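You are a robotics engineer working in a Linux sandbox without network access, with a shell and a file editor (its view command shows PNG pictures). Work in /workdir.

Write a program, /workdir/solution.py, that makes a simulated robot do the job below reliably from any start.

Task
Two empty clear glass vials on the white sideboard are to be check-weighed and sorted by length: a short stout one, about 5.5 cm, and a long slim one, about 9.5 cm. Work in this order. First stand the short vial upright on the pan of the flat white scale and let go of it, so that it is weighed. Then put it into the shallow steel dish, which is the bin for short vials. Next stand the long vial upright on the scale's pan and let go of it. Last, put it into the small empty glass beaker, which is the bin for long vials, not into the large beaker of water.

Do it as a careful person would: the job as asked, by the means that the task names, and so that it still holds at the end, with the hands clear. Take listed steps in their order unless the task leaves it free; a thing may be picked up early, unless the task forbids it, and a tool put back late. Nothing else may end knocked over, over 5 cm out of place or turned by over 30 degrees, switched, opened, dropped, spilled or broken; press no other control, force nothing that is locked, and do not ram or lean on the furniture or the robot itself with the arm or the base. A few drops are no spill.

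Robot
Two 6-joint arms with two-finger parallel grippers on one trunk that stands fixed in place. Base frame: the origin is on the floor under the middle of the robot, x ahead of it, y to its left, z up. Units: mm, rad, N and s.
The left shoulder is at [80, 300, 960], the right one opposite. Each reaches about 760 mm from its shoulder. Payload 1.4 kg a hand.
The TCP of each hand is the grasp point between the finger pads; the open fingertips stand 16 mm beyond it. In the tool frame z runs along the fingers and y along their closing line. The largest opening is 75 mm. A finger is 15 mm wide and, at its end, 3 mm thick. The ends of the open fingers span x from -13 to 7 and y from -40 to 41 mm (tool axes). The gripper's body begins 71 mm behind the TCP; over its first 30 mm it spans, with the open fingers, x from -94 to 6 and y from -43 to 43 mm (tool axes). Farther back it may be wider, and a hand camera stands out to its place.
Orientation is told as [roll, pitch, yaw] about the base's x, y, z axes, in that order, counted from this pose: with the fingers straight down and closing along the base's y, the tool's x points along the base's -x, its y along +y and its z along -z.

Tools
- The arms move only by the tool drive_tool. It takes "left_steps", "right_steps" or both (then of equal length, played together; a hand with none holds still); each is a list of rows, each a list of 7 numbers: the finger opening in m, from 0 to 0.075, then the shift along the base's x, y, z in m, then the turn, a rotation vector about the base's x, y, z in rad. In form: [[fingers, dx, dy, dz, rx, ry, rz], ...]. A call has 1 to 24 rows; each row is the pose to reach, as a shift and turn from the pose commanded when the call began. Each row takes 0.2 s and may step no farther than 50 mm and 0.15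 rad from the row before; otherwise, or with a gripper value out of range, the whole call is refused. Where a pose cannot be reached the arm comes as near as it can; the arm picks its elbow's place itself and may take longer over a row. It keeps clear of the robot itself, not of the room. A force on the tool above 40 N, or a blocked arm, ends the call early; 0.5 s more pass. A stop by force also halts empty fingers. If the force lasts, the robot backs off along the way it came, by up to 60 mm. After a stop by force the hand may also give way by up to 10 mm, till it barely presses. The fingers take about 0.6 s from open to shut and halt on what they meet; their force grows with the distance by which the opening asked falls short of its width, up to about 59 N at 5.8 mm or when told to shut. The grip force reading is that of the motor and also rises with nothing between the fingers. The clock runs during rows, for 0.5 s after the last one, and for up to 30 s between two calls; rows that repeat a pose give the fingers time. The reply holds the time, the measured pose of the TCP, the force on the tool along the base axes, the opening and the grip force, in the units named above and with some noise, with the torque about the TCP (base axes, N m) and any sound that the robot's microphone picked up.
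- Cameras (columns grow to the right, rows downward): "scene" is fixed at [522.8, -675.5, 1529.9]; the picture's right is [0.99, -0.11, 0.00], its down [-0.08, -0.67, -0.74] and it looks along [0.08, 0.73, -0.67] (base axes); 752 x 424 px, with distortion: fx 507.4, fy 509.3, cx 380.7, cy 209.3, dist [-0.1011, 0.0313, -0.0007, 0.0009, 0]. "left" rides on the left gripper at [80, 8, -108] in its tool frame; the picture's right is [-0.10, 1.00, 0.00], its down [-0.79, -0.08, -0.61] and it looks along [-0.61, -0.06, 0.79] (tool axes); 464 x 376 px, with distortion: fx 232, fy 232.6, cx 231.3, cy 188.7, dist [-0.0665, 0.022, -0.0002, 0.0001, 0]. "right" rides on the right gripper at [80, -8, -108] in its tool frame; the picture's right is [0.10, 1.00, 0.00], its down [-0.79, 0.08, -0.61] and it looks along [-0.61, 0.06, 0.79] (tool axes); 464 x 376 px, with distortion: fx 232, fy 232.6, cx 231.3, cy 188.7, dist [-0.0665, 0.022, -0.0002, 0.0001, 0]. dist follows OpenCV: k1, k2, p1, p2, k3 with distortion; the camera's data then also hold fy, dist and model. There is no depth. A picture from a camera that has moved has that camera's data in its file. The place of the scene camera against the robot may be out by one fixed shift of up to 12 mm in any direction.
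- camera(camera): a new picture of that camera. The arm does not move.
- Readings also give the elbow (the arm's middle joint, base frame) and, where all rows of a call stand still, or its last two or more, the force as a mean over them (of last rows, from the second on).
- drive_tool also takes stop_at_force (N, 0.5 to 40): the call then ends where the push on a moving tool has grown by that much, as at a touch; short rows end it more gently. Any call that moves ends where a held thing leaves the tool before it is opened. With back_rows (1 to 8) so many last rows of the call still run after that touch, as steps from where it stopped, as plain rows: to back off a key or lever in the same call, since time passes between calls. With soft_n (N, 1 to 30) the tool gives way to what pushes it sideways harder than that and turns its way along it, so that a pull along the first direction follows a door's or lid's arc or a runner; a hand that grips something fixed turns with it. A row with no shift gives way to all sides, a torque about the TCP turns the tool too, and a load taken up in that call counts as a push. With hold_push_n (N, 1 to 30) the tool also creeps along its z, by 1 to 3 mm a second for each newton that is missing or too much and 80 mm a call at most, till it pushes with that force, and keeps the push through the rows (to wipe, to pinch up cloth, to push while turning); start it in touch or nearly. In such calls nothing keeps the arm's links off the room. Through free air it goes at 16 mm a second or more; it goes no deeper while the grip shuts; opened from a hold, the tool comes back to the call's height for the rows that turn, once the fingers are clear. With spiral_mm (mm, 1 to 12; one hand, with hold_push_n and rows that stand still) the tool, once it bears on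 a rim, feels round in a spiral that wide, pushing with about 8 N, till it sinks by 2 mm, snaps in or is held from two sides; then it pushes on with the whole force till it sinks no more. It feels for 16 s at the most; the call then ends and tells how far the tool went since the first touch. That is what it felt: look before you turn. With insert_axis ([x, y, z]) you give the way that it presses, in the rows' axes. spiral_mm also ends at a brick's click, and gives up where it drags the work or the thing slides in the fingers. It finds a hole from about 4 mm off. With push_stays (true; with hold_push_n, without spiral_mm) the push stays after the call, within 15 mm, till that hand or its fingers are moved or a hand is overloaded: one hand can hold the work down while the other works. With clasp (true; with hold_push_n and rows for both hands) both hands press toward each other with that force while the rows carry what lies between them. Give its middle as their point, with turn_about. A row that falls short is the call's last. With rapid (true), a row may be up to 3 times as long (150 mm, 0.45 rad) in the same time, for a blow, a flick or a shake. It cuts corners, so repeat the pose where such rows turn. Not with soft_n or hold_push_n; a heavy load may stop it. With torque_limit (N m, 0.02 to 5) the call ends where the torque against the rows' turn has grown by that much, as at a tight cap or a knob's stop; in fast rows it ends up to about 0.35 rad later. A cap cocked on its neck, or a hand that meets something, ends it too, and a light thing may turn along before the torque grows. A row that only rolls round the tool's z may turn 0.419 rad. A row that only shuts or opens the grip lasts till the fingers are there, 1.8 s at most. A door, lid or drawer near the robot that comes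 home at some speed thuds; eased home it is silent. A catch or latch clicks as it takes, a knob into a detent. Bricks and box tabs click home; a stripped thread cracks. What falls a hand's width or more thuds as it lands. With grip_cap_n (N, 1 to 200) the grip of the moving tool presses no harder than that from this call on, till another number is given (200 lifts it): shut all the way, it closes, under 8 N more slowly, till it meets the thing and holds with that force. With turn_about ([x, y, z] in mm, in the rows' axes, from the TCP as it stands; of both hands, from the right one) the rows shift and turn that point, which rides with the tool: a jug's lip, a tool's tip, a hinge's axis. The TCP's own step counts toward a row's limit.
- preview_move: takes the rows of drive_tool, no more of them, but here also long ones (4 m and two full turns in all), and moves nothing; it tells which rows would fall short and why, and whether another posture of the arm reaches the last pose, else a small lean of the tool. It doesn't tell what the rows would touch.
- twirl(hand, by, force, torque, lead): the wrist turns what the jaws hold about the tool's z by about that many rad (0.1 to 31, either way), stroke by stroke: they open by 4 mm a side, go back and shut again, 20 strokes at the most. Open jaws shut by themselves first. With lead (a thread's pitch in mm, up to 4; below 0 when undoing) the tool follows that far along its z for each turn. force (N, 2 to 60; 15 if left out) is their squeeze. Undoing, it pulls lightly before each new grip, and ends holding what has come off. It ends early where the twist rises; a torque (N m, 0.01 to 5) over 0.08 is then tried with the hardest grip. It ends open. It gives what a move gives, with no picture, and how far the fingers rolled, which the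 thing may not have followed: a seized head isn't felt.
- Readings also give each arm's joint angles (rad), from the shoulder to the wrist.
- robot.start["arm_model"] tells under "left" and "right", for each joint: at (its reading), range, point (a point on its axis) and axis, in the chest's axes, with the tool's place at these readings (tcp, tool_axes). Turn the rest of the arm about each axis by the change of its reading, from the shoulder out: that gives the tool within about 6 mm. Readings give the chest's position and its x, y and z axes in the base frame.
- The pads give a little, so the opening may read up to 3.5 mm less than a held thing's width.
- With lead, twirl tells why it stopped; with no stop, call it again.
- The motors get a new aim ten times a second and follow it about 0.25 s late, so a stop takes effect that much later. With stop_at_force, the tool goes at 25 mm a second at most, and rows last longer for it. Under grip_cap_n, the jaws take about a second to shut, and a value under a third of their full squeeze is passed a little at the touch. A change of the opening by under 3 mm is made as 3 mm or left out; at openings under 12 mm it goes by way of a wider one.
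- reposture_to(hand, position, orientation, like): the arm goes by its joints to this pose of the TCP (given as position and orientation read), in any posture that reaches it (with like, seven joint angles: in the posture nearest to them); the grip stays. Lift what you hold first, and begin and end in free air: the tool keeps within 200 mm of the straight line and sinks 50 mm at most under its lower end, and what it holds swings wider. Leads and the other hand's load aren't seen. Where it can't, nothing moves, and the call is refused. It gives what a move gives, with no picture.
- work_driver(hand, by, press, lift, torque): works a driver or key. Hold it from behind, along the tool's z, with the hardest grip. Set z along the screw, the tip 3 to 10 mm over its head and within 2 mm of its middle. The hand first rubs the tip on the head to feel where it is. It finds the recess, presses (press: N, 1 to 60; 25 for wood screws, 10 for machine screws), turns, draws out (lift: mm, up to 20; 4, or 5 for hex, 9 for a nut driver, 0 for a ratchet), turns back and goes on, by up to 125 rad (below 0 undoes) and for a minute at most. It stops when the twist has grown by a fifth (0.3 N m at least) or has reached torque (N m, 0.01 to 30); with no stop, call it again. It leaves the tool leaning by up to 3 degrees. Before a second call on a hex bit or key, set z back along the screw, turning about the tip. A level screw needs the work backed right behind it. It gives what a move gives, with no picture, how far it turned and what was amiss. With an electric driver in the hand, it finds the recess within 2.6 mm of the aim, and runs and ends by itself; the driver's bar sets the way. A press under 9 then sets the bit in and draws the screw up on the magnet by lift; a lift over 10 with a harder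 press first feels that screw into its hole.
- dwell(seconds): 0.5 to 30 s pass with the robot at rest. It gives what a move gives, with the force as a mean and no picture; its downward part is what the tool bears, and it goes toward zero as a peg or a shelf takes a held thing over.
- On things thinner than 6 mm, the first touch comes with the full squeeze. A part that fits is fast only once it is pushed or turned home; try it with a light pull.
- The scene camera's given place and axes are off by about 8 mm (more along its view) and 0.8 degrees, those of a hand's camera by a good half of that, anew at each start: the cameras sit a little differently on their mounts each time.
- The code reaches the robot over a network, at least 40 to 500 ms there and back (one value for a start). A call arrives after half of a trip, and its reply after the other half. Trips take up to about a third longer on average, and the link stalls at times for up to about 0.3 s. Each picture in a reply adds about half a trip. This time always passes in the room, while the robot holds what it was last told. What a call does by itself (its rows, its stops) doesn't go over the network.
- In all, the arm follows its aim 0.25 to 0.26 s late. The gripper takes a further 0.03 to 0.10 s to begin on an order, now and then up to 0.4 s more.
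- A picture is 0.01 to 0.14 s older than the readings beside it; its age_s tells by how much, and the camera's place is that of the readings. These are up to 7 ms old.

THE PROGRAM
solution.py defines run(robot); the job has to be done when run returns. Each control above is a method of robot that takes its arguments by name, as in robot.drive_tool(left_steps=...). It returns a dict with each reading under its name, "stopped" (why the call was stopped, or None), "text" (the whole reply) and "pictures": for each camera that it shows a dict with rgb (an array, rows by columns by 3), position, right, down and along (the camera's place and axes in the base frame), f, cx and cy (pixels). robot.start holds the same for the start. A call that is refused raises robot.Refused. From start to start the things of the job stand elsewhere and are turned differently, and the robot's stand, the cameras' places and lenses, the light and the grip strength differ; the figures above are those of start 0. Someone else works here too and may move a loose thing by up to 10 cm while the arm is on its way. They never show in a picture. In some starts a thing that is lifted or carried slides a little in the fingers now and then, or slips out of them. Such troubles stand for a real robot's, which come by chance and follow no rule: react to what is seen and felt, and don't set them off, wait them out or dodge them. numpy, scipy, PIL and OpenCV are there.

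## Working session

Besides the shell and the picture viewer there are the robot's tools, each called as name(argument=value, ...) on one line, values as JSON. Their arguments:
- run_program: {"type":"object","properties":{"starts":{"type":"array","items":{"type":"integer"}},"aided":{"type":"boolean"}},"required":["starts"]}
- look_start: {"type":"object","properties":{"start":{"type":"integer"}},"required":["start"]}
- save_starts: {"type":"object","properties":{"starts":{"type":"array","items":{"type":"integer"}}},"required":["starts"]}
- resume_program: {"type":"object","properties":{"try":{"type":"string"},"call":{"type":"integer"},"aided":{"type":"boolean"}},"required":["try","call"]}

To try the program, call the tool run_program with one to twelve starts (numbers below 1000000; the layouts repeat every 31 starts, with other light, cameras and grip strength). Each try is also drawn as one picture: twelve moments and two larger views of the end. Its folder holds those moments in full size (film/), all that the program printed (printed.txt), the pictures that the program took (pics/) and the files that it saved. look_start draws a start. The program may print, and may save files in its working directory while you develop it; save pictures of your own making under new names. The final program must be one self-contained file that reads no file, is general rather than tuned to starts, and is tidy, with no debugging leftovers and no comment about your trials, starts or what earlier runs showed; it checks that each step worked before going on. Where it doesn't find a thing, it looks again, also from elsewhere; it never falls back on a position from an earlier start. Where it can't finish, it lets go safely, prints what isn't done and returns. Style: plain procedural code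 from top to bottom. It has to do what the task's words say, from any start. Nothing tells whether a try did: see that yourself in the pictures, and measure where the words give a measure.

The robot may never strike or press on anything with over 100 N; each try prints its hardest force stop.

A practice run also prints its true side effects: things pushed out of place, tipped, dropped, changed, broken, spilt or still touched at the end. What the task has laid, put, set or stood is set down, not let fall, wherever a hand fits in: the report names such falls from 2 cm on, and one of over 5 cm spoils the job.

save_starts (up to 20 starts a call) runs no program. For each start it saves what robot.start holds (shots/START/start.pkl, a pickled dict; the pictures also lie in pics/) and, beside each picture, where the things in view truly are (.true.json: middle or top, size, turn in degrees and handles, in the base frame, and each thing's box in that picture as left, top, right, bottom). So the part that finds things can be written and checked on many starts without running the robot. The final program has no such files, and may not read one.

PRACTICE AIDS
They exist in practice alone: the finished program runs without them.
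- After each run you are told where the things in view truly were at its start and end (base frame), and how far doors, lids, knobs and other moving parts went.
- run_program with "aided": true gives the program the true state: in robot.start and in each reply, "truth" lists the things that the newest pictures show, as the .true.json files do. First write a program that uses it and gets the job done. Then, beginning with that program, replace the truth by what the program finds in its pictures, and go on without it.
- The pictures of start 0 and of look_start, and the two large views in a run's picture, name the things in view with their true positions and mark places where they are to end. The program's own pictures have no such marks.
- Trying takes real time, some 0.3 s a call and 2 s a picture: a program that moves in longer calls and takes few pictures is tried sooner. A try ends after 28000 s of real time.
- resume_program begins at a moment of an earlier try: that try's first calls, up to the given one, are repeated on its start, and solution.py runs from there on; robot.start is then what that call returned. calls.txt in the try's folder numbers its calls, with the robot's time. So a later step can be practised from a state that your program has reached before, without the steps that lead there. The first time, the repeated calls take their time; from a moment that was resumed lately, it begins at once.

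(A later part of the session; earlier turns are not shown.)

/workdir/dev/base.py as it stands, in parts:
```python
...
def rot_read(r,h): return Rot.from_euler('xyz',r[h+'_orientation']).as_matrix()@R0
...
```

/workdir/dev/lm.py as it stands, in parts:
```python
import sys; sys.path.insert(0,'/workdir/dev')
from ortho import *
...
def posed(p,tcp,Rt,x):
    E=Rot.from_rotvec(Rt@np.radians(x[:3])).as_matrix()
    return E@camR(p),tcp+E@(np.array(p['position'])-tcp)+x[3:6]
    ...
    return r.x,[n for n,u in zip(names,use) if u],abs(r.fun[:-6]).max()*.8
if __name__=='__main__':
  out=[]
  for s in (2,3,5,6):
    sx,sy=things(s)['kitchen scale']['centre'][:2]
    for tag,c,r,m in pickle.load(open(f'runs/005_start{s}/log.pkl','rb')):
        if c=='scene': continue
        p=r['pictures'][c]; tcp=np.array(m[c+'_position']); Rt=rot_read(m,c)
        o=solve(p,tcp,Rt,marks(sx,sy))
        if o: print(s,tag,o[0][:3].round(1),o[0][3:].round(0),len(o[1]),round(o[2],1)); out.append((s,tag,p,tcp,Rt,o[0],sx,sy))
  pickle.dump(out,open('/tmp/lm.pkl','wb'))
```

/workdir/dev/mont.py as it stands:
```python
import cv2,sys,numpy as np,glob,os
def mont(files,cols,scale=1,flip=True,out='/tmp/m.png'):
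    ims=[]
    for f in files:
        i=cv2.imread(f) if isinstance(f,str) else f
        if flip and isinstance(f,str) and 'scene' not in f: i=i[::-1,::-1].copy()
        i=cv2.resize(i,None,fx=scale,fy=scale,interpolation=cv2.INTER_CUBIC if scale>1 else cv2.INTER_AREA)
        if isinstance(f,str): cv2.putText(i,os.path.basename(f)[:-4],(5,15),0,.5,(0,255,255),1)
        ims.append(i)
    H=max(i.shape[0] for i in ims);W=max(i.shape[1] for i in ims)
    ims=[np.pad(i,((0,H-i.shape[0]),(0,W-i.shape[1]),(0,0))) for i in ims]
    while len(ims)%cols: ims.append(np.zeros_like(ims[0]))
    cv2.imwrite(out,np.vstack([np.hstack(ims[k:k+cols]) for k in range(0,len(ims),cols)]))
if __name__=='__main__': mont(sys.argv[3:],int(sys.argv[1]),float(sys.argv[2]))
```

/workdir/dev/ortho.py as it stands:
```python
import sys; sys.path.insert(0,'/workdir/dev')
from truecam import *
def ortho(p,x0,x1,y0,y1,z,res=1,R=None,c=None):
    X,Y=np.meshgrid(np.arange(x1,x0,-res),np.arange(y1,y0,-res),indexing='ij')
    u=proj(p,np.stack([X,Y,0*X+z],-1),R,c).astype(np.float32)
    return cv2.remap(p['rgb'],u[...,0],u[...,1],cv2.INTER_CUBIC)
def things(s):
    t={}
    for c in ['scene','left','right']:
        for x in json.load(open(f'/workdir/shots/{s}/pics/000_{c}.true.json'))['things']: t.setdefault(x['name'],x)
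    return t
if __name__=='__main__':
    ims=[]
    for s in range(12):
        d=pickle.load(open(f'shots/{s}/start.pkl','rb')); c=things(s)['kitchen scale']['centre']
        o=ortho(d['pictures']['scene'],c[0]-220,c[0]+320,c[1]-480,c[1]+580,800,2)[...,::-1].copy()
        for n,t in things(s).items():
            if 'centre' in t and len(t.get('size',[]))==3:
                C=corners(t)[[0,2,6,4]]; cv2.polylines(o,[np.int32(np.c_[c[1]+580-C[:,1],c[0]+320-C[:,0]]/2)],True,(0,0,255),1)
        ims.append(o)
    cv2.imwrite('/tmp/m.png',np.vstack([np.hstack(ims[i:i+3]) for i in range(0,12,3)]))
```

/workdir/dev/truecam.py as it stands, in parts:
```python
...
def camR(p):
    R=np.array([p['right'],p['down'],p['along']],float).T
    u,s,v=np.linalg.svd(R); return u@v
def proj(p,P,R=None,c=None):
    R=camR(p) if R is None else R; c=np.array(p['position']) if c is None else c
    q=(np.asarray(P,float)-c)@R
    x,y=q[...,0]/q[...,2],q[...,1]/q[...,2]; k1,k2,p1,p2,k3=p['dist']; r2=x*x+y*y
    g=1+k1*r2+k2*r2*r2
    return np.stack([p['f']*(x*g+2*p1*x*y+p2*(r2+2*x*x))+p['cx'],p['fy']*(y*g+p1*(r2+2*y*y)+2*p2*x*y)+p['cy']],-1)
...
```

View /tmp/m.png

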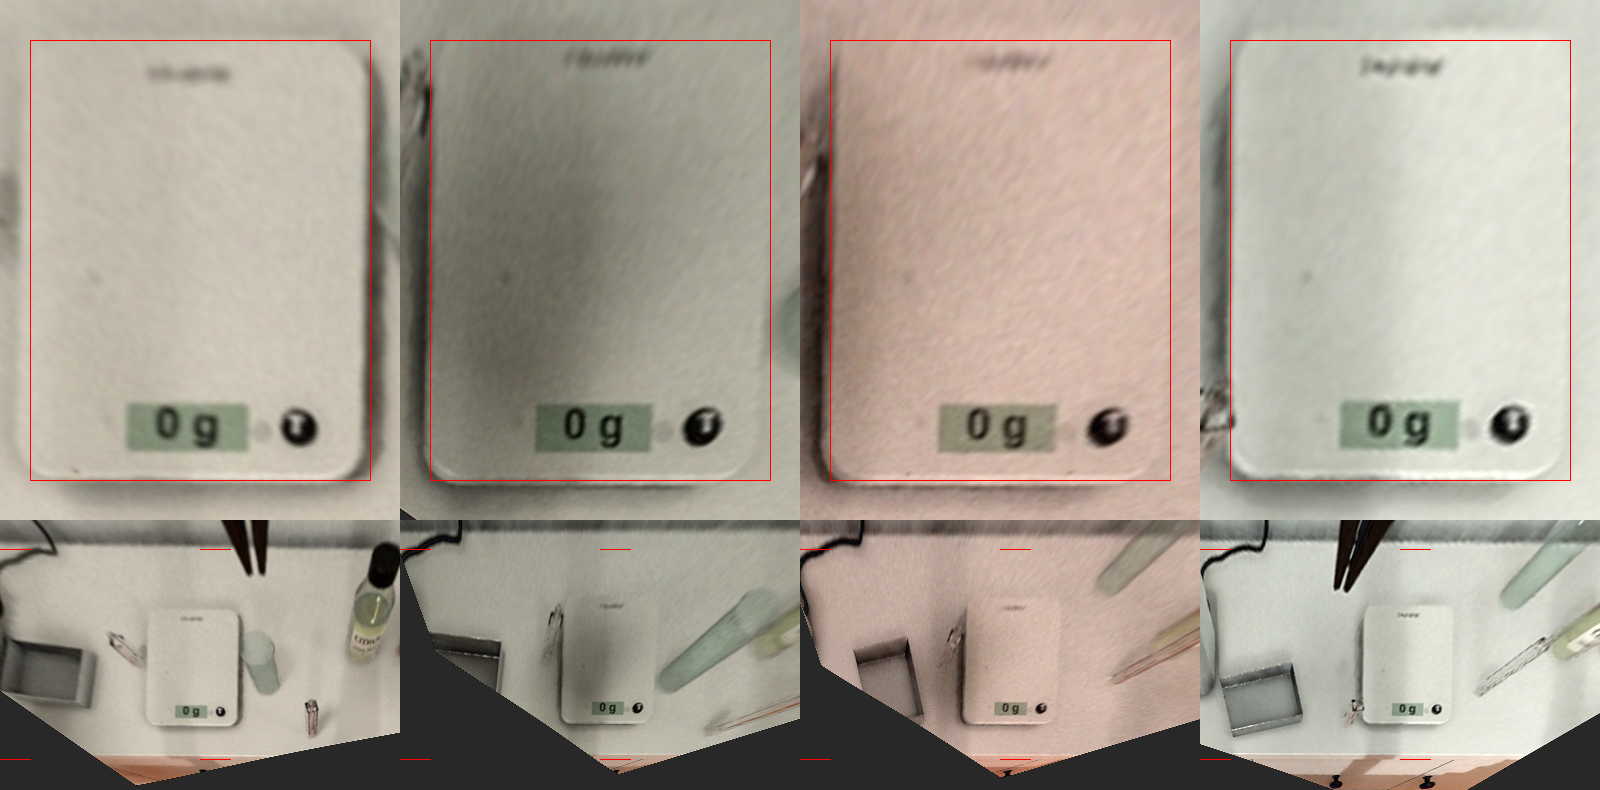

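```bash
cd /workdir; cat > dev/gt.py <<'E'
import sys; sys.path.insert(0,'/workdir/dev')
from lm import *
def strokes(sx,sy,cam):
    S=[]
    def line(a,b,n,ch,out,w=1):
        P=np.linspace(a,b,n); S.append((P,np.tile(np.subtract(b,a)/np.linalg.norm(np.subtract(b,a)),(n,1)),np.tile(out,(n,1)),ch,w))
    line([sx+260,sy-480,800],[sx+260,sy+170,800],60,0,[-1,0,0])
    line([sx-160,sy-480,799],[sx-160,sy+560,799],60,1,[1,0,0],.6)
    x,z=sx-85,818.3
    line([x-12,sy-27,z],[x-12,sy+27,z],8,0,[-1,0,0]); line([x+12,sy-27,z],[x+12,sy+27,z],8,0,[1,0,0])
    line([x-9,sy-30,z],[x+9,sy-30,z],5,0,[0,-1,0]); line([x-9,sy+30,z],[x+9,sy+30,z],5,0,[0,1,0])
    a=np.linspace(0,2*np.pi,12,endpoint=False); o=np.c_[np.cos(a),np.sin(a),0*a]
    S.append((np.array([sx-86,sy-55,819.7])+9.7*o,np.cross([0,0,1],o),o,0,1))
    for c in ([sx+50,sy-320],[sx+50,sy-420]):
        v=np.r_[c-cam[:2],0]; v/=np.linalg.norm(v); n=np.cross([0,0,1],v); c=np.r_[c,0]
        for sg in(-1,1): line(c+sg*19.5*n+[0,0,912],c+sg*19.5*n+[0,0,924],5,0,sg*n)
        line(c-4*n+19.5*v*(1 if cam[2]>927 else -1)+[0,0,927],c+4*n+19.5*v*(1 if cam[2]>927 else -1)+[0,0,927],4,0,[0,0,1])
    return [np.concatenate([s[k] if k<3 else np.full(len(s[0]),s[k]) for s in S]) for k in range(5)]
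def refine(p,tcp,Rt,sx,sy,x0,prior=(2.5,4)):
    L=np.log(cv2.GaussianBlur(p['rgb'].astype(np.float32),(0,0),.8)+8); ch=[L.mean(2),-3*(L[...,0]-L[...,2])]
    n,l=cv2.connectedComponents(cv2.morphologyEx((ch[0]<np.median(ch[0][:150])-.6).astype(np.uint8),cv2.MORPH_OPEN,np.ones((3,3))))
    grip=cv2.dilate((l==l[360,232]).astype(np.uint8),np.ones((9,9)))
    x=x0.copy()
    for rng in (16,10,5,3,3):
        R,c=posed(p,tcp,Rt,x); P,T,O,C,W=strokes(sx,sy,c); u=proj(p,P,R,c); t=proj(p,P+T,R,c)-u; t/=np.linalg.norm(t,axis=1)[:,None]
        N=np.c_[-t[:,1],t[:,0]]; N*=np.sign(((proj(p,P+O,R,c)-u)*N).sum(1))[:,None]
        q=(P-c)@R; ok=(q[:,2]>30)&(abs(q[:,:2]/q[:,2:]).max(1)<1.1)&(u>4).all(1)&(u<[459,371]).all(1)
        ok&=grip[np.clip(u[:,1],0,375).astype(int),np.clip(u[:,0],0,463).astype(int)]==0
        o=np.arange(-rng,rng+.1,.25); U=(u[:,None]+N[:,None]*o[None,:,None]).astype(np.float32)
        G=[cv2.remap(h,*(U+.8*N[:,None]).astype(np.float32).transpose(2,0,1),cv2.INTER_CUBIC,borderMode=1)-cv2.remap(h,*(U-.8*N[:,None]).astype(np.float32).transpose(2,0,1),cv2.INTER_CUBIC,borderMode=1) for h in ch]
        G=np.minimum(np.where(C[:,None]==0,*G),.25+0*o)*(1-.5*(o/rng)**2) if rng>5 else np.where(C[:,None]==0,*G); ok&=G.max(1)>.05
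        D=u+N*o[G.argmax(1)][:,None]
        r=least_squares(lambda y:np.r_[((proj(p,P,*posed(p,tcp,Rt,y))-D)*N).sum(1)[ok]*W[ok]/.8,(y[:3]-x0[:3])/prior[0],y[3:]/prior[1]],x,loss='cauchy',f_scale=max(1.,rng/3)); x=r.x
    cov=np.linalg.inv(r.jac.T@r.jac+1e-3*np.eye(6))
    return x,np.sqrt(np.diag(cov)),(abs(r.fun[:-6])<1.5).sum(),ok.sum(),(proj(p,P,*posed(p,tcp,Rt,x))[ok])
if __name__=='__main__':
  O=pickle.load(open('/tmp/lm.pkl','rb')); out=[]
  for s in (2,3,5,6):
    sx,sy=things(s)['kitchen scale']['centre'][:2]
    for tag,c,r,m in pickle.load(open(f'runs/005_start{s}/log.pkl','rb')):
        if c=='scene': continue
        x0=np.r_[np.median([o[5][:3] for o in O if o[0]==s and o[1][0]==c[0]],0),0,0,0]
        p=r['pictures'][c]; tcp=np.array(m[c+'_position']); Rt=rot_read(m,c)
        x,sd,n,N,u=refine(p,tcp,Rt,sx,sy,x0)
        if sd[:3].max()<1.3 and s in (2,5,6): print(s,tag,x[:3].round(1),x[3:].round(0),'sd',sd[:3].max().round(1),n,N)
        out.append((s,tag,p,tcp,Rt,x,sx,sy,sd))
  pickle.dump(out,open('/tmp/gt.pkl','wb'))
E
python3 dev/gt.py
```

```text
2 right0 [-1.7  0.8  5.5] [ 4.  2. -2.] sd 0.2 105 120
2 right1 [-1.   0.8  5.7] [-0.  4. -2.] sd 0.3 112 123
2 right2 [-0.9  0.8  5.3] [-1.  2. -6.] sd 0.4 110 121
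2 right3 [-0.7  1.2  5. ] [ 3.  3. -4.] sd 0.2 101 112
2 right4 [-0.1  1.4  5.8] [-2.  0. -2.] sd 0.3 88 95
2 right5 [-1.5  0.6  5.6] [-3.  3. -4.] sd 0.2 98 106
2 right6 [-0.2  1.8  4.8] [-0.  9.  2.] sd 1.2 62 65
2 right10 [-3.   1.4  4.9] [-4.  1. -1.] sd 0.8 74 77
2 right11 [-1.   0.8  5.7] [-0.  4. -2.] sd 0.3 119 129
2 left0 [-2.3 -3.4  0.7] [-7. 11.  1.] sd 0.4 80 84
2 left1 [-1.4 -3.2  1.5] [-4. 17.  2.] sd 0.2 101 117
2 left2 [-2.7 -3.   1.1] [-5.  1.  4.] sd 0.2 134 147
2 left3 [-1.5 -4.   0.9] [-6.  8.  1.] sd 0.3 90 102
2 left4 [-1.1 -2.5  1.6] [-4. 23.  8.] sd 0.2 98 122
2 left5 [-3.8 -2.6  2.7] [  0.   1. -10.] sd 0.2 89 114
2 left7 [-4.3 -1.6  0.5] [-33.  19.  18.] sd 0.7 81 83
2 left8 [-5.1 -2.5  0.6] [-48.  37.  15.] sd 0.7 88 88
2 left11 [-1.4 -3.1  1.5] [-4. 20.  3.] sd 0.2 101 118
5 right0 [-1.3  2.3 -5. ] [ 3.  1. -9.] sd 0.2 104 115
5 right1 [-0.8  2.2 -4.9] [  3.   1. -10.] sd 0.2 117 134
5 right2 [-0.3  2.5 -5. ] [  3.   0. -10.] sd 0.4 104 115
5 right3 [-0.2  2.5 -5.6] [  3.   0. -11.] sd 0.2 114 131
5 right4 [-0.4  2.4 -5.2] [  7.  13. -14.] sd 0.3 70 76
5 right5 [-1.4  1.9 -4.4] [  4.   2. -11.] sd 0.2 90 100
5 right6 [-1.6  3.2 -6.9] [-7. -0. -3.] sd 0.7 80 84
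5 right10 [-2.5  2.2 -5.8] [  0.   1. -13.] sd 1.2 61 68
5 right11 [-0.7  2.2 -4.9] [  3.   1. -10.] sd 0.2 116 126
5 left0 [-0.3 -1.6  0.1] [-5.  5. -2.] sd 0.4 78 82
5 left1 [-0.4 -1.4 -0. ] [-7. -4.  1.] sd 0.2 121 130
5 left2 [-0.4 -1.3  0.2] [-7. -2.  0.] sd 0.2 139 151
5 left3 [ 0.2 -1.6  0.1] [-4.  5. -2.] sd 0.3 90 103
5 left4 [ 0.6 -1.3  0.6] [-3. 14. -0.] sd 0.2 99 124
5 left5 [-1.6 -1.9  1.7] [ -1.  -4. -15.] sd 0.2 85 118
5 left7 [-5.1  0.1 -1.1] [-57.  17.  23.] sd 0.7 81 82
5 left8 [-4.7 -0.  -1.1] [-46.   2.  16.] sd 0.7 80 83
5 left11 [-0.4 -1.4 -0. ] [-7. -3.  1.] sd 0.2 127 134
6 right0 [-0.7 -2.5  3. ] [-3.  4.  8.] sd 0.3 109 124
6 right1 [ 0.  -2.4  3.3] [-7.  6.  9.] sd 0.3 129 140
6 right2 [ 0.3 -2.6  3.1] [-8.  7.  4.] sd 0.3 118 131
6 right3 [-0.9 -2.   3.3] [-5.  8.  8.] sd 0.3 111 118
6 right4 [ 0.  -2.3  2.9] [-8.  2.  7.] sd 0.3 102 111
6 right5 [ 0.8 -2.1  2.1] [-9.  1.  7.] sd 0.2 104 110
6 right10 [-2.8 -1.9  2.5] [-23.  -1.  13.] sd 1.1 76 80
6 right11 [-0.2 -2.4  3.2] [-6.  4.  9.] sd 0.3 135 145
6 left0 [ 0.2 -1.1  0.5] [-1.  0.  0.] sd 0.2 105 112
6 left1 [-0.  -1.1  0.7] [-2.  3.  1.] sd 0.2 134 142
6 left2 [-0.3 -1.   0.9] [-1.  5.  0.] sd 0.2 128 136
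6 left3 [-0.1 -0.9  1. ] [-2.  1.  1.] sd 0.2 114 122
6 left4 [-0.2 -0.7  0.8] [-1.  6.  1.] sd 0.2 114 124
6 left5 [-0.4 -0.6  0.8] [-1.  2.  0.] sd 0.2 118 132
6 left7 [-0.2  0.2  0.7] [-7. 12.  5.] sd 0.2 93 94
6 left8 [-0.3 -0.2  0.8] [-5.  9.  2.] sd 0.1 109 113
6 left11 [-0.1 -1.1  0.6] [-2.  3.  1.] sd 0.2 141 147
```

```bash
cd /workdir
cat > /tmp/a.py <<'E'
import sys; sys.path.insert(0,'/workdir/dev')
from lm import *
from mont import mont
for h in ('left','right'):
    out=[]
    for s in range(40):
        d=pickle.load(open(f'shots/{s}/start.pkl','rb')); p=d['pictures'][h]; Rt=rot_read(d,h); tcp=np.array(d[h+'_position'])
        g=cv2.GaussianBlur(p['rgb'].astype(np.float32).mean(2),(0,0),.6)
        bg=np.median(g[100:170,130:330]); m=(g<.5*bg).astype(np.uint8)
        n,l=cv2.connectedComponents(cv2.morphologyEx(m,cv2.MORPH_OPEN,np.ones((2,2)))); m=l==l[350,232]
        tips=[]
        for a,b in((120,232),(232,340)):
            yy,xx=np.nonzero(m[120:,a:b]); k=yy<=yy.min()+4; tips.append([xx[k].mean()+a,yy.min()+120])
        K=np.array([[p['f'],0,p['cx']],[0,p['fy'],p['cy']],[0,0,1]])
        rays=np.c_[cv2.undistortPoints(np.array(tips,float)[:,None],K,np.array(p['dist']))[:,0],[1,1]]@camR(p).T@Rt
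        c=(np.array(p['position'])-tcp)@Rt
        t=np.linalg.lstsq(np.c_[-rays[0],rays[1]],[0,78,0],rcond=None)[0]; P=c+rays*t[:,None]
        out.append(np.r_[c,P.mean(0),p['f'],np.ravel(tips)])
    out=np.array(out); print(h,'median',np.median(out,0).round(1),'\n sd',(1.48*np.median(abs(out-np.median(out,0)),0)).round(1),'\n min',out.min(0).round(0),'\n max',out.max(0).round(0))
a=cv2.imread('runs/004_start1/pics/013_right.png')[::-1,::-1][120:330,170:290]
b=cv2.imread('runs/004_start1/pics/009_right.png')[::-1,::-1][120:330,170:290]
c=cv2.imread('runs/005_start2/pics/021_right.png')[::-1,::-1][250:355,100:160]
d=cv2.imread('runs/004_start1/pics/022_right.png')[::-1,::-1][120:330,170:290]
e=cv2.imread('shots/0/pics/000_scene.png')[30:170,215:345]
mont([cv2.convertScaleAbs(i,alpha=1.5) for i in (a,b,cv2.resize(c,None,fx=2,fy=2,interpolation=cv2.INTER_CUBIC),d,e)],5,2.7)
E
python3 /tmp/a.py
```

```text
left median [  79.7    7.9 -108.3    6.     1.1   12.5  232.   169.7  170.   297.2
  158.5] 
 sd [0.3 0.3 0.1 4.3 2.9 4.1 0.  4.9 4.4 6.5 5.2] 
 min [  79.    7. -109.   -2.   -6.    2.  232.  155.  161.  284.  150.] 
 max [  82.    8. -107.   14.    6.   20.  232.  179.  179.  306.  168.]
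right median [  79.9   -7.8 -107.9    5.2   -0.    14.2  232.   168.5  159.   293.7
  170. ] 
 sd [0.5 0.4 0.2 3.9 3.1 5.7 0.  5.4 3.  5.5 4.4] 
 min [  79.   -9. -108.   -2.  -10.  -65.  232.  160.  148.  246.  156.] 
 max [  81.   -7. -108.   36.    6.   32.  232.  178.  168.  308.  292.]
```

View /tmp/m.png

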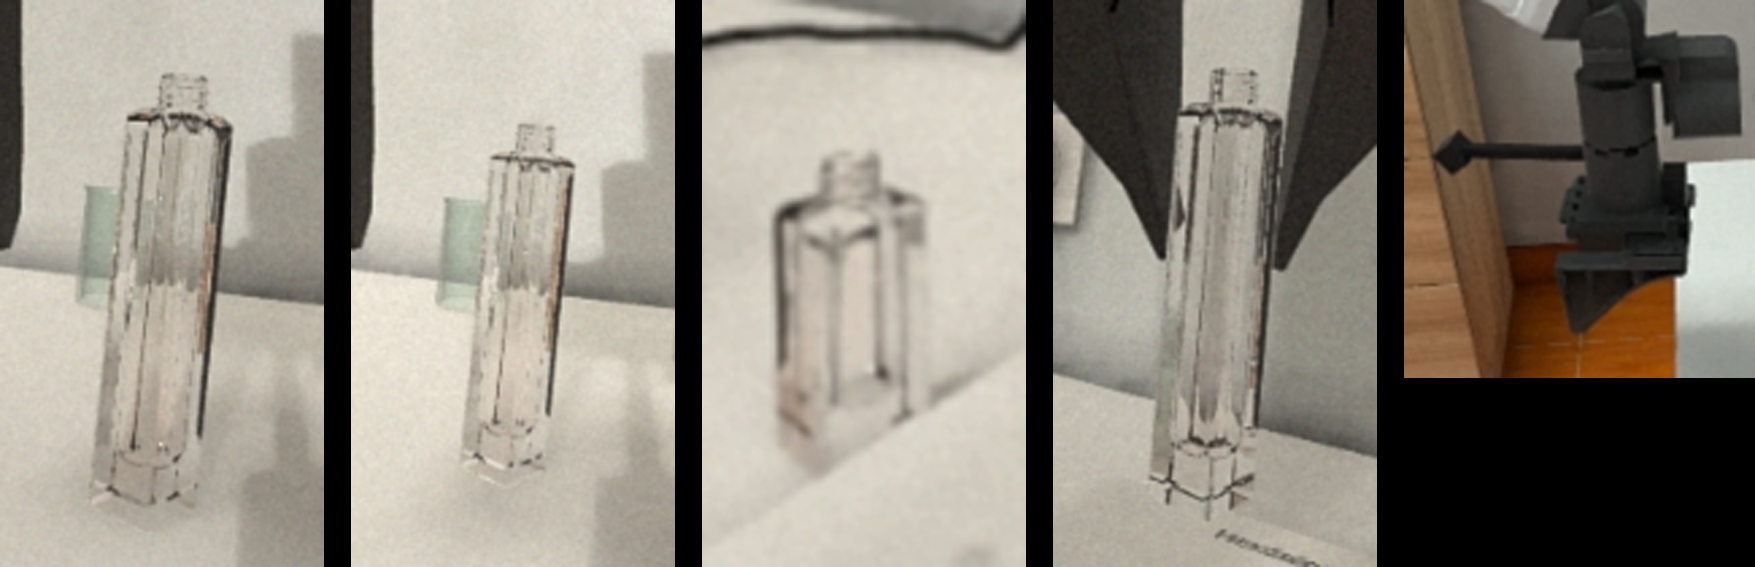

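```bash
cd /workdir
mkdir -p src; cat > src/00_head.py <<'E'
"""Check-weigh two glass vials and sort them by length.

The hand cameras survey the sideboard, which also calibrates each hand.  Every vial is then taken
from the side, stood on the scale, let go, taken again and set into its bin.  Lengths are in mm and
angles in rad; places are in the base frame unless a comment says otherwise.
"""
from types import SimpleNamespace

import cv2
import numpy as np
from scipy import ndimage
from scipy.optimize import least_squares
from scipy.spatial.transform import Rotation

DEG = np.pi / 180
UP = np.array([0.0, 0.0, 1.0])
HANDS = ("left", "right")
OTHER = {"left": "right", "right": "left"}
SIDE = {"left": 1, "right": -1}

# The furniture and the things on it.
TABLE_Z, TABLE_DEPTH = 800.0, 420.0
PAN_Z, PAN_AHEAD = 818.0, 18.0
DISH_FLOOR_Z, DISH_RIM_Z = 804.0, 822.0
BEAKER_FLOOR_Z, BEAKER_RIM_Z, BEAKER_RADIUS = 806.0, 872.0, 25.5
VIALS = {
    "short vial": SimpleNamespace(width=21.0, shoulder=44.0, length=55.0, grips=(30.0, 35.0, 39.0)),
    "long vial": SimpleNamespace(width=18.0, shoulder=85.0, length=94.0, grips=(64.0, 70.0)),
}
# Upright prisms that the hands keep clear of: half length, half width, rounding, top.
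SHAPES = {
    "scale": (92, 67, 18, PAN_Z + 2),
    "dish": (70, 50, 0, DISH_RIM_Z),
    "beaker": (0, 0, 30, BEAKER_RIM_Z),
    "bottle": (0, 0, 31, 927),
    "cleaner": (66, 90, 12, 925),
    "short vial": (0, 0, 15, TABLE_Z + 55),
    "long vial": (0, 0, 13, TABLE_Z + 94),
}

# The arm.
SHOULDER_Z, UPPER_ARM, FOREARM, ELBOW_BEND, WRIST_LINK = 960.0, 264.0, 252.2, 0.2402, 73.9
WRIST_IN_TOOL = np.array([-43.5, 0.0, -166.5])
JOINT_LOW = np.array([-2.5, -1.53, 0.03, -1.53, -1.53, -2.05])
JOINT_HIGH = np.array([2.5, 2.05, 3.05, 1.53, 1.53, 2.05])
FRICTION_LAG = np.array([0.15, 0.6, 0.45, 0.35, 0.3, 0.3]) * DEG
FINGERS_DOWN = np.diag([-1.0, 1.0, -1.0])
WIDE_OPEN = 75.0
GRIP_FORCE = 25
E
cat > src/10_arm.py <<'E'
# ---------------------------------------------------------------- kinematics and motion

def heading(angle):
    """Level unit vector(s) at an angle from the base's x."""
    return np.stack([np.cos(angle), np.sin(angle), np.zeros(np.shape(angle))], -1)


def spin(rotvec):
    return Rotation.from_rotvec(rotvec).as_matrix()


def turn_between(start, end):
    return Rotation.from_matrix(end @ start.T).as_rotvec()


def tool_axes(pitch, yaw):
    """Axes of a tool that points along yaw, raised by pitch from straight down, closing level."""
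    pitch, yaw = np.broadcast_arrays(pitch, yaw)
    sin, cos, ahead = np.sin(pitch)[..., None], np.cos(pitch)[..., None], heading(yaw)
    return np.stack([-cos * ahead - sin * UP, heading(yaw + np.pi / 2), sin * ahead - cos * UP], -1)


def arm_foot(hand):
    return np.array([60.0, 300.0 * SIDE[hand], 0.0])


def bearing(origin, point):
    offset = np.asarray(point)[..., :2] - origin[:2]
    return np.arctan2(offset[..., 1], offset[..., 0])


def joint_angles(hand, position, axes):
    """Joint angles for tool pose(s), and the reach that is left there (below 0: out of reach)."""
    wrist = position + axes @ WRIST_IN_TOOL - arm_foot(hand)
    swing = np.arctan2(wrist[..., 1], wrist[..., 0])
    along, across = (np.einsum("...i,...ij->...j", heading(a), axes) for a in (swing, swing + np.pi / 2))
    slope = np.arctan2(along[..., 2], axes[..., 2, 2]) % (2 * np.pi)
    out = np.hypot(wrist[..., 0], wrist[..., 1]) - 20 - WRIST_LINK * np.sin(slope)
    rise = wrist[..., 2] - SHOULDER_Z - WRIST_LINK * np.cos(slope)
    span = np.hypot(out, rise)
    bend = np.arccos(np.clip((span ** 2 - UPPER_ARM ** 2 - FOREARM ** 2) / (2 * UPPER_ARM * FOREARM), -1, 1))
    shoulder = np.arctan2(out, rise) - np.arctan2(FOREARM * np.sin(bend), UPPER_ARM + FOREARM * np.cos(bend))
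    elbow = bend + ELBOW_BEND
    joints = np.stack([swing, shoulder, elbow, slope - shoulder - elbow,
                       np.arcsin(across[..., 2]), np.arctan2(across[..., 0], across[..., 1])], -1)
    to_stops = np.minimum(joints - JOINT_LOW, JOINT_HIGH - joints).min(-1)
    return joints, np.minimum(UPPER_ARM + FOREARM - span, 200 * to_stops)


def tool_pose(hand, joints):
    swing, shoulder, elbow, wrist, sideways, roll = joints
    slopes = np.array([shoulder, shoulder + elbow - ELBOW_BEND, shoulder + elbow + wrist])
    links = np.array([UPPER_ARM, FOREARM, WRIST_LINK])
    centre = (arm_foot(hand) + (20 + links @ np.sin(slopes)) * heading(swing)
              + (SHOULDER_Z + links @ np.cos(slopes)) * UP)
    axes = tool_axes(np.pi - slopes[2], swing) @ spin([-sideways, 0, 0]) @ spin([0, 0, roll])
    return centre - axes @ WRIST_IN_TOOL, axes


def read_pose(job, hand):
    """The tool's pose as the motors tell it."""
    axes = Rotation.from_euler("xyz", job.reading[hand + "_orientation"]).as_matrix() @ FINGERS_DOWN
    return np.array(job.reading[hand + "_position"], float), axes


def true_pose(job, hand):
    """The tool's pose with the hand's calibration applied."""
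    position, axes = read_pose(job, hand)
    return position + job.arms[hand].shift, axes @ spin(job.arms[hand].twist)


def as_read(arm, position, axes):
    return position - arm.shift, axes @ spin(arm.twist).T


def between(poses, step):
    """The poses along straight lines through the given ones, at most a step apart."""
    positions, turned = [], []
    for (start, start_axes), (end, end_axes) in zip(poses, poses[1:]):
        turn = turn_between(start_axes, end_axes)
        count = int(max(np.linalg.norm(end - start) / step, np.linalg.norm(turn) / min(0.1, step / 200))) + 1
        for share in np.arange(1, count + 1) / count:
            positions.append(start + share * (end - start))
            turned.append(spin(share * turn) @ start_axes)
    return np.array(positions), np.array(turned)


def play(job, hand, aims, **options):
    """Send poses to the arm as rows.  Tells whether all of them were played."""
    arm = job.arms[hand]
    for first in range(0, len(aims), 24):
        batch = aims[first:first + 24]
        rows = [[arm.opening / 1000, *((position - arm.aim[0]) / 1000).tolist(),
                 *turn_between(arm.aim[1], axes).tolist()] for position, axes in batch]
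        job.reading = job.robot.drive_tool(**{hand + "_steps": rows}, **options)
        arm.aim = batch[-1]
        if job.reading["stopped"] or "out of reach" in job.reading["text"]:
            arm.aim = read_pose(job, hand)
            return False
    return True


def move(job, hand, poses, step=30.0):
    """Take the tool through true poses, leading each joint by what its friction holds it back."""
    arm = job.arms[hand]
    now = read_pose(job, hand)
    joints = joint_angles(hand, *now)[0]
    extra = joint_angles(hand, *arm.aim)[0] - joints - FRICTION_LAG * arm.way
    aims, last = [], arm.aim
    for pose in zip(*between([now] + [as_read(arm, *pose) for pose in poses], step)):
        wanted = joint_angles(hand, *pose)[0]
        arm.way = np.clip(arm.way + (wanted - joints) / (0.3 * DEG), -1, 1)
        extra = extra * np.exp(-np.linalg.norm(wanted - joints) / (12 * DEG))
        joints = wanted
        aim = tool_pose(hand, joints + FRICTION_LAG * arm.way + extra)
        if np.linalg.norm(aim[0] - last[0]) > 48 or np.linalg.norm(turn_between(last[1], aim[1])) > 0.14:
            aims += zip(*between([last, aim], 30))
        else:
            aims.append(aim)
        last = aim
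    return play(job, hand, aims + [last])


def settle(job, hand, pose, tolerance=2.0):
    """Nudge the tool onto a pose that it is already near.  Gives the distance that remains."""
    for _ in range(4):
        if np.linalg.norm(true_pose(job, hand)[0] - pose[0]) < tolerance:
            break
        move(job, hand, [pose])
    return np.linalg.norm(true_pose(job, hand)[0] - pose[0])


def set_fingers(job, hand, opening, rows=2, **options):
    """Change the opening with the arm at rest.  Gives the width that the fingers reach."""
    job.arms[hand].opening = float(opening)
    play(job, hand, [job.arms[hand].aim] * rows, **options)
    return job.reading[hand + "_grip_width"]
E
cat > src/20_cam.py <<'E'
# ---------------------------------------------------------------- pictures

def blur(image, sigma):
    return cv2.GaussianBlur(image, (0, 0), sigma)


def make_view(job, hand, picture):
    """A hand camera's picture as maps that depend little on the light, with the pose it was taken in."""
    logs = np.log(blur(picture["rgb"].astype(np.float32), 0.6) + 8)
    light = logs.mean(2)
    dark = light < np.percentile(light, 65) - 0.62
    _, parts = cv2.connectedComponents(cv2.morphologyEx(dark.astype(np.uint8), cv2.MORPH_OPEN, np.ones((3, 3))))
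    own = np.unique(parts[-25:, 190:275])
    gripper = cv2.morphologyEx(np.isin(parts, own[own > 0]).astype(np.uint8), cv2.MORPH_CLOSE, np.ones((5, 5)))
    left, _, right = np.linalg.svd(np.array([picture["right"], picture["down"], picture["along"]], float).T)
    position, axes = read_pose(job, hand)
    view = SimpleNamespace(
        hand=hand, picture=picture, light=light, gripper=gripper,
        free=1 - cv2.dilate(gripper, np.ones((5, 5))).astype(np.float32),
        red=logs[..., 0] - logs[..., 2], green=logs[..., 1] - (logs[..., 0] + logs[..., 2]) / 2,
        tool_position=position, tool_axes=axes,
        lens_position=(np.array(picture["position"]) - position) @ axes, lens_axes=axes.T @ left @ right)
    return placed(view, job.arms[hand].twist, job.arms[hand].shift, job.arms[hand].mount)


def look(job, hand):
    return make_view(job, hand, job.robot.camera(camera=hand)["pictures"][hand])


def placed(view, twist, shift, mount):
    """The view with its camera where it truly is, given the errors of the hand and of the camera's mount."""
    axes = view.tool_axes @ spin(twist)
    eye = view.tool_position + shift + axes @ (view.lens_position + mount)
    return SimpleNamespace(**{**vars(view), "eye": eye, "axes": axes @ view.lens_axes})


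def to_pixels(view, rays):
    """Pixels of directions in the camera's axes; far outside the picture for what it cannot see."""
    picture = view.picture
    depth = np.maximum(rays[..., 2], 1e-3)
    x, y = np.clip(rays[..., 0] / depth, -2, 2), np.clip(rays[..., 1] / depth, -2, 2)
    square = np.minimum(x * x + y * y, 2)
    bend = 1 + square * (picture["dist"][0] + square * picture["dist"][1])
    return np.stack([picture["f"] * bend * x + picture["cx"], picture["fy"] * bend * y + picture["cy"]], -1)


def project(view, points):
    return to_pixels(view, (points - view.eye) @ view.axes)


def to_rays(view, pixels):
    """Directions in the camera's axes of pixels."""
    picture = view.picture
    matrix = np.array([[picture["f"], 0, picture["cx"]], [0, picture["fy"], picture["cy"]], [0, 0, 1]])
    flat = cv2.undistortPoints(np.array(pixels, float).reshape(-1, 1, 2), matrix, np.array(picture["dist"], float))
    return np.c_[flat[:, 0], np.ones(len(flat))]


def sample(image, pixels):
    """An image's values at pixels of any array shape; zero outside of it."""
    flat = np.asarray(pixels, np.float32).reshape(-1, 2)
    padded = np.resize(flat, (len(flat) // 1000 + 1, 1000, 2))
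    return cv2.remap(image, padded, None, cv2.INTER_LINEAR).ravel()[:len(flat)].reshape(pixels.shape[:-1])


def grid(*ranges):
    """All combinations of the ranges' values, one in each row."""
    return np.stack(np.meshgrid(*ranges, indexing="ij"), -1).reshape(-1, len(ranges)).astype(float)


def spread(half, step):
    count = int(round(half / step))
    return step * np.arange(-count, count + 1)


def find_edges(view, points, outward, tangents, channels, reach):
    """Seek steps up along 'outward' near model points: their pixels, normals and which ones were found."""
    pixels = project(view, points)
    along = project(view, points + tangents) - pixels
    normals = np.c_[-along[:, 1], along[:, 0]] / np.maximum(np.linalg.norm(along, axis=1), 1e-9)[:, None]
    normals *= np.sign(((project(view, points + outward) - pixels) * normals).sum(1))[:, None]
    offsets = spread(reach + 1, 0.25)
    probes = pixels[:, None] + normals[:, None] * offsets[:, None]
    values = np.where(channels[:, None], -3 * sample(view.red, probes), sample(view.light, probes))
    steps = (values[:, 8:] - values[:, :-8]) * (1 - 0.4 * (offsets[4:-4] / reach) ** 2)
    found = (sample(view.free, probes).min(1) > 0.99) & (steps.max(1) > 0.05)
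    return pixels + normals * offsets[4:-4][steps.argmax(1), None], normals, found


# ---------------------------------------------------------------- calibration

def calibrate_mount(views):
    """How far the camera sits from its nominal place on the hand, from the tips of the wide open fingers."""
    light = np.max([view.light - np.percentile(view.light, 65) for view in views], 0)
    dark = cv2.morphologyEx((light < -0.55).astype(np.uint8), cv2.MORPH_OPEN, np.ones((2, 2)))
    _, parts = cv2.connectedComponents(dark)
    gripper = parts == np.bincount(parts[dark > 0]).argmax()
    view, tips = views[-1], []
    nominal = np.array([[5.5, -39, 13.5], [5.5, 39, 13.5]])
    for column, row in to_pixels(view, (nominal - view.lens_position) @ view.lens_axes).astype(int):
        rows, columns = np.nonzero(gripper[row - 24:row + 30, column - 30:column + 30])
        if not len(rows) or rows.min() == 0:
            return None
        tips.append([column - 30 + columns[rows <= rows.min() + 4].mean(), row - 24 + rows.min()])
    fit = least_squares(
        lambda mount: (to_pixels(view, (nominal - view.lens_position - mount) @ view.lens_axes) - tips).ravel(),
        np.zeros(3))
    return fit.x if abs(fit.fun).max() < 2.5 else None


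def rough_twist(views, mount):
    """A hand's error of orientation and the x of the sideboard's front, from the top's two long edges."""
    twists = grid(*[spread(9 * DEG, 1.2 * DEG)] * 3)
    fronts = np.arange(400.0, 620.0, 7.0)
    score = np.zeros((len(twists), len(fronts))) - 0.004 * ((twists / (6 * DEG)) ** 2).sum(1)[:, None]
    for view in views:
        axes = view.tool_axes @ spin(twists)
        eyes = view.tool_position + axes @ (view.lens_position + mount)
        for image, depth, limit in ((3 * view.red, 0, 0.12), (view.light, TABLE_DEPTH, 0.2)):
            fall = np.clip(-7 * np.gradient(blur(image, 2.5), axis=0), -limit, limit) * (blur(view.free, 3) > 0.97)
            points = grid(fronts + depth, view.eye[1] + spread(400, 32), [TABLE_Z])
            rays = np.float32(points - eyes[:, None]) @ np.float32(axes @ view.lens_axes)
            score += sample(fall, to_pixels(view, rays)).reshape(len(twists), len(fronts), -1).mean(2)
    best_twist, best_front = np.unravel_index(score.argmax(), score.shape)
    return twists[best_twist], fronts[best_front]


def landmark_edges(front, scale):
    """Points on the top's long edges and round the scale's display and button, for find_edges."""
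    turn = np.arange(12) * np.pi / 6
    long, short = np.linspace(-26, 26, 8), np.linspace(-8, 8, 4)
    marks = np.vstack([grid([-97, -73], long, [0.3]), grid(short - 85, [-30, 30], [0.3]),
                       [-86, -55, 1.7] + 9.7 * heading(turn)])
    outward = heading(np.r_[[np.pi] * 8, [0] * 8, [-np.pi / 2, np.pi / 2] * 4, turn] + scale[2])
    edges = grid([front, front + TABLE_DEPTH], spread(480, 16), [TABLE_Z])
    at_front = edges[:, 0] == front
    points = np.vstack([edges, [scale[0], scale[1], PAN_Z] + marks @ spin(scale[2] * UP).T])
    outward = np.vstack([heading(np.where(at_front, 0, np.pi)), outward])
    return points, outward, np.cross(UP, outward), np.r_[at_front, np.zeros(len(marks), bool)]


def refine_calibration(job, views, front, scale):
    """Fit both hands' errors, the sideboard's front and the scale's place to the edges in all views."""
    def placed_by(values, view):
        errors = values[4:].reshape(2, 6)[HANDS.index(view.hand)]
        return placed(view, errors[:3] * DEG, errors[3:], job.arms[view.hand].mount)

    def model(values):
        return landmark_edges(values[0], values[1:4] * [1, 1, DEG])

    def misfit(values):
        points = model(values)[0]
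        gaps = [((project(placed_by(values, view), points) - pixels) * normals).sum(1)[found]
                for view, (pixels, normals, found) in zip(views, edges)]
        gaps = np.concatenate(gaps) / softness
        return np.r_[0.5 * softness * np.sign(gaps) * np.sqrt(np.log1p(gaps ** 2)),
                     values[4:] / np.tile([5, 5, 5, 4, 4, 4], 2)]

    values = np.r_[front, scale[:2], scale[2] / DEG,
                   np.concatenate([np.r_[job.arms[hand].twist / DEG, job.arms[hand].shift] for hand in HANDS])]
    for reach in (7, 5, 3, 3):
        softness = reach / 2.5
        edges = [find_edges(placed_by(values, view), *model(values), reach) for view in views]
        values = least_squares(misfit, values, max_nfev=15).x
    for hand, errors in zip(HANDS, values[4:].reshape(2, 6)):
        job.arms[hand].twist, job.arms[hand].shift = errors[:3] * DEG, errors[3:].copy()
    return values[0], values[1:4] * [1, 1, DEG]
E
cat > dev/build.py <<'E'
import sys,glob
mode=sys.argv[1] if len(sys.argv)>1 else ''
s='\n\n'.join(open(f).read() for f in sorted(glob.glob('/workdir/src/*.py')))
if mode=='aid': s+='\n\n'+open('/workdir/dev/aid.py').read()
if mode: s+='\n\n'+open('/workdir/dev/rec.py').read()
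open('/workdir/solution.py','w').write(s); compile(s,'solution.py','exec')
E
cat > dev/load.py <<'E'
import glob,sys,pickle,json,time
sys.path.insert(0,'/workdir/dev')
for _f in sorted(glob.glob('/workdir/src/*.py')): exec(compile(open(_f).read(),_f,'exec'))
from mont import mont
np.set_printoptions(suppress=True,linewidth=200,precision=1)
def blank_job():
    return SimpleNamespace(arms={h:SimpleNamespace(twist=np.zeros(3),shift=np.zeros(3),mount=np.zeros(3)) for h in HANDS},reading=None,things={})
E
cat > /tmp/a.py <<'E'
exec(open('/workdir/dev/load.py').read())
from ortho import things
for k in range(5):
    q=np.random.uniform([-1,0,.5,-1,-1,-1],[1,1,2,1,1,1]); print(abs(joint_angles('left',*tool_pose('left',q))[0]-q).max()<1e-9,end=' ')
for s in (2,3,5,6):
    job=blank_job(); V={}
    for tag,c,r,m in pickle.load(open(f'runs/005_start{s}/log.pkl','rb')):
        if c=='scene': continue
        job.reading=m; V[tag]=make_view(job,c,r['pictures'][c])
    job.reading=d=pickle.load(open(f'shots/{s}/start.pkl','rb')); views=[]; t=time.time(); F=[]
    for h in HANDS:
        a=job.arms[h]; a.mount=calibrate_mount([make_view(job,h,d['pictures'][h]),V[h+'1']])
        vs=[V[h+'0'],V[h+'2']]; a.twist,f=rough_twist(vs,a.mount); views+=vs; F.append(f)
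        print(s,h,a.mount,a.twist/DEG,f)
    sx,sy=things(s)['kitchen scale']['centre'][:2]; t1=time.time()
    f,sc=refine_calibration(job,views,np.mean(F),np.array([sx,sy,0]))
    print('  ',round(f-sx+160,1),sc-[sx,sy,0],sc[2]/DEG,[(job.arms[h].twist/DEG,job.arms[h].shift) for h in HANDS],round(t1-t,1),round(time.time()-t1,1))
E
python3 /tmp/a.py
```

```text
True True True True True 2 left [ 4.6  0.8 -6.4] [-3.6 -3.6  0. ] 470.0
2 right [-3.   1.4  2.7] [-2.4  0.   4.8] 470.0
   -0.4 [1.9 5.  0. ] 0.6183501811462175 [(array([-2.6, -2.7,  0.8]), array([-0.4,  3.1,  5. ])), (array([-2.1,  1.6,  5.4]), array([ 0.4, -3.1,  5.5]))] 1.7 0.5
3 left [-5.7 -3.9  0.4] [ 0.  -2.4  0. ] 477.0
3 right [ 3.9  2.9 -4. ] [3.6 2.4 0. ] 477.0
   -0.0 [2.9 1.  0. ] 0.8991981272534261 [(array([-1.3, -0.8,  0.1]), array([0.1, 2.7, 1.9])), (array([ 2.3,  3.3, -0.2]), array([-0.1, -2.7,  4.1]))] 1.7 0.4
5 left [ 4.2 -5.9 -1.7] [ 0.  -2.4  0. ] 477.0
5 right [-1.2  1.9  6.3] [ 0.   2.4 -4.8] 470.0
   -0.2 [1.9 2.6 0. ] 0.817724036502581 [(array([-0.4, -1.2,  0.1]), array([-0.3,  2. ,  2.8])), (array([-0.8,  3. , -4.8]), array([ 0.3, -2. ,  4.9]))] 1.6 0.4
6 left [ 0.   1.3 -5.3] [ 0.  -1.2  0. ] 519.0
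6 right [ 1.3  3.4 -5.5] [ 0.  -3.6  3.6] 526.0
   0.3 [ 2.9 -2.   0. ] 0.232645784871617 [(array([-0.1, -0.4,  0.6]), array([-0.3,  3.1,  4.6])), (array([-0.8, -2.3,  3. ]), array([ 0.3, -3.1,  4.9]))] 1.8 0.3
```

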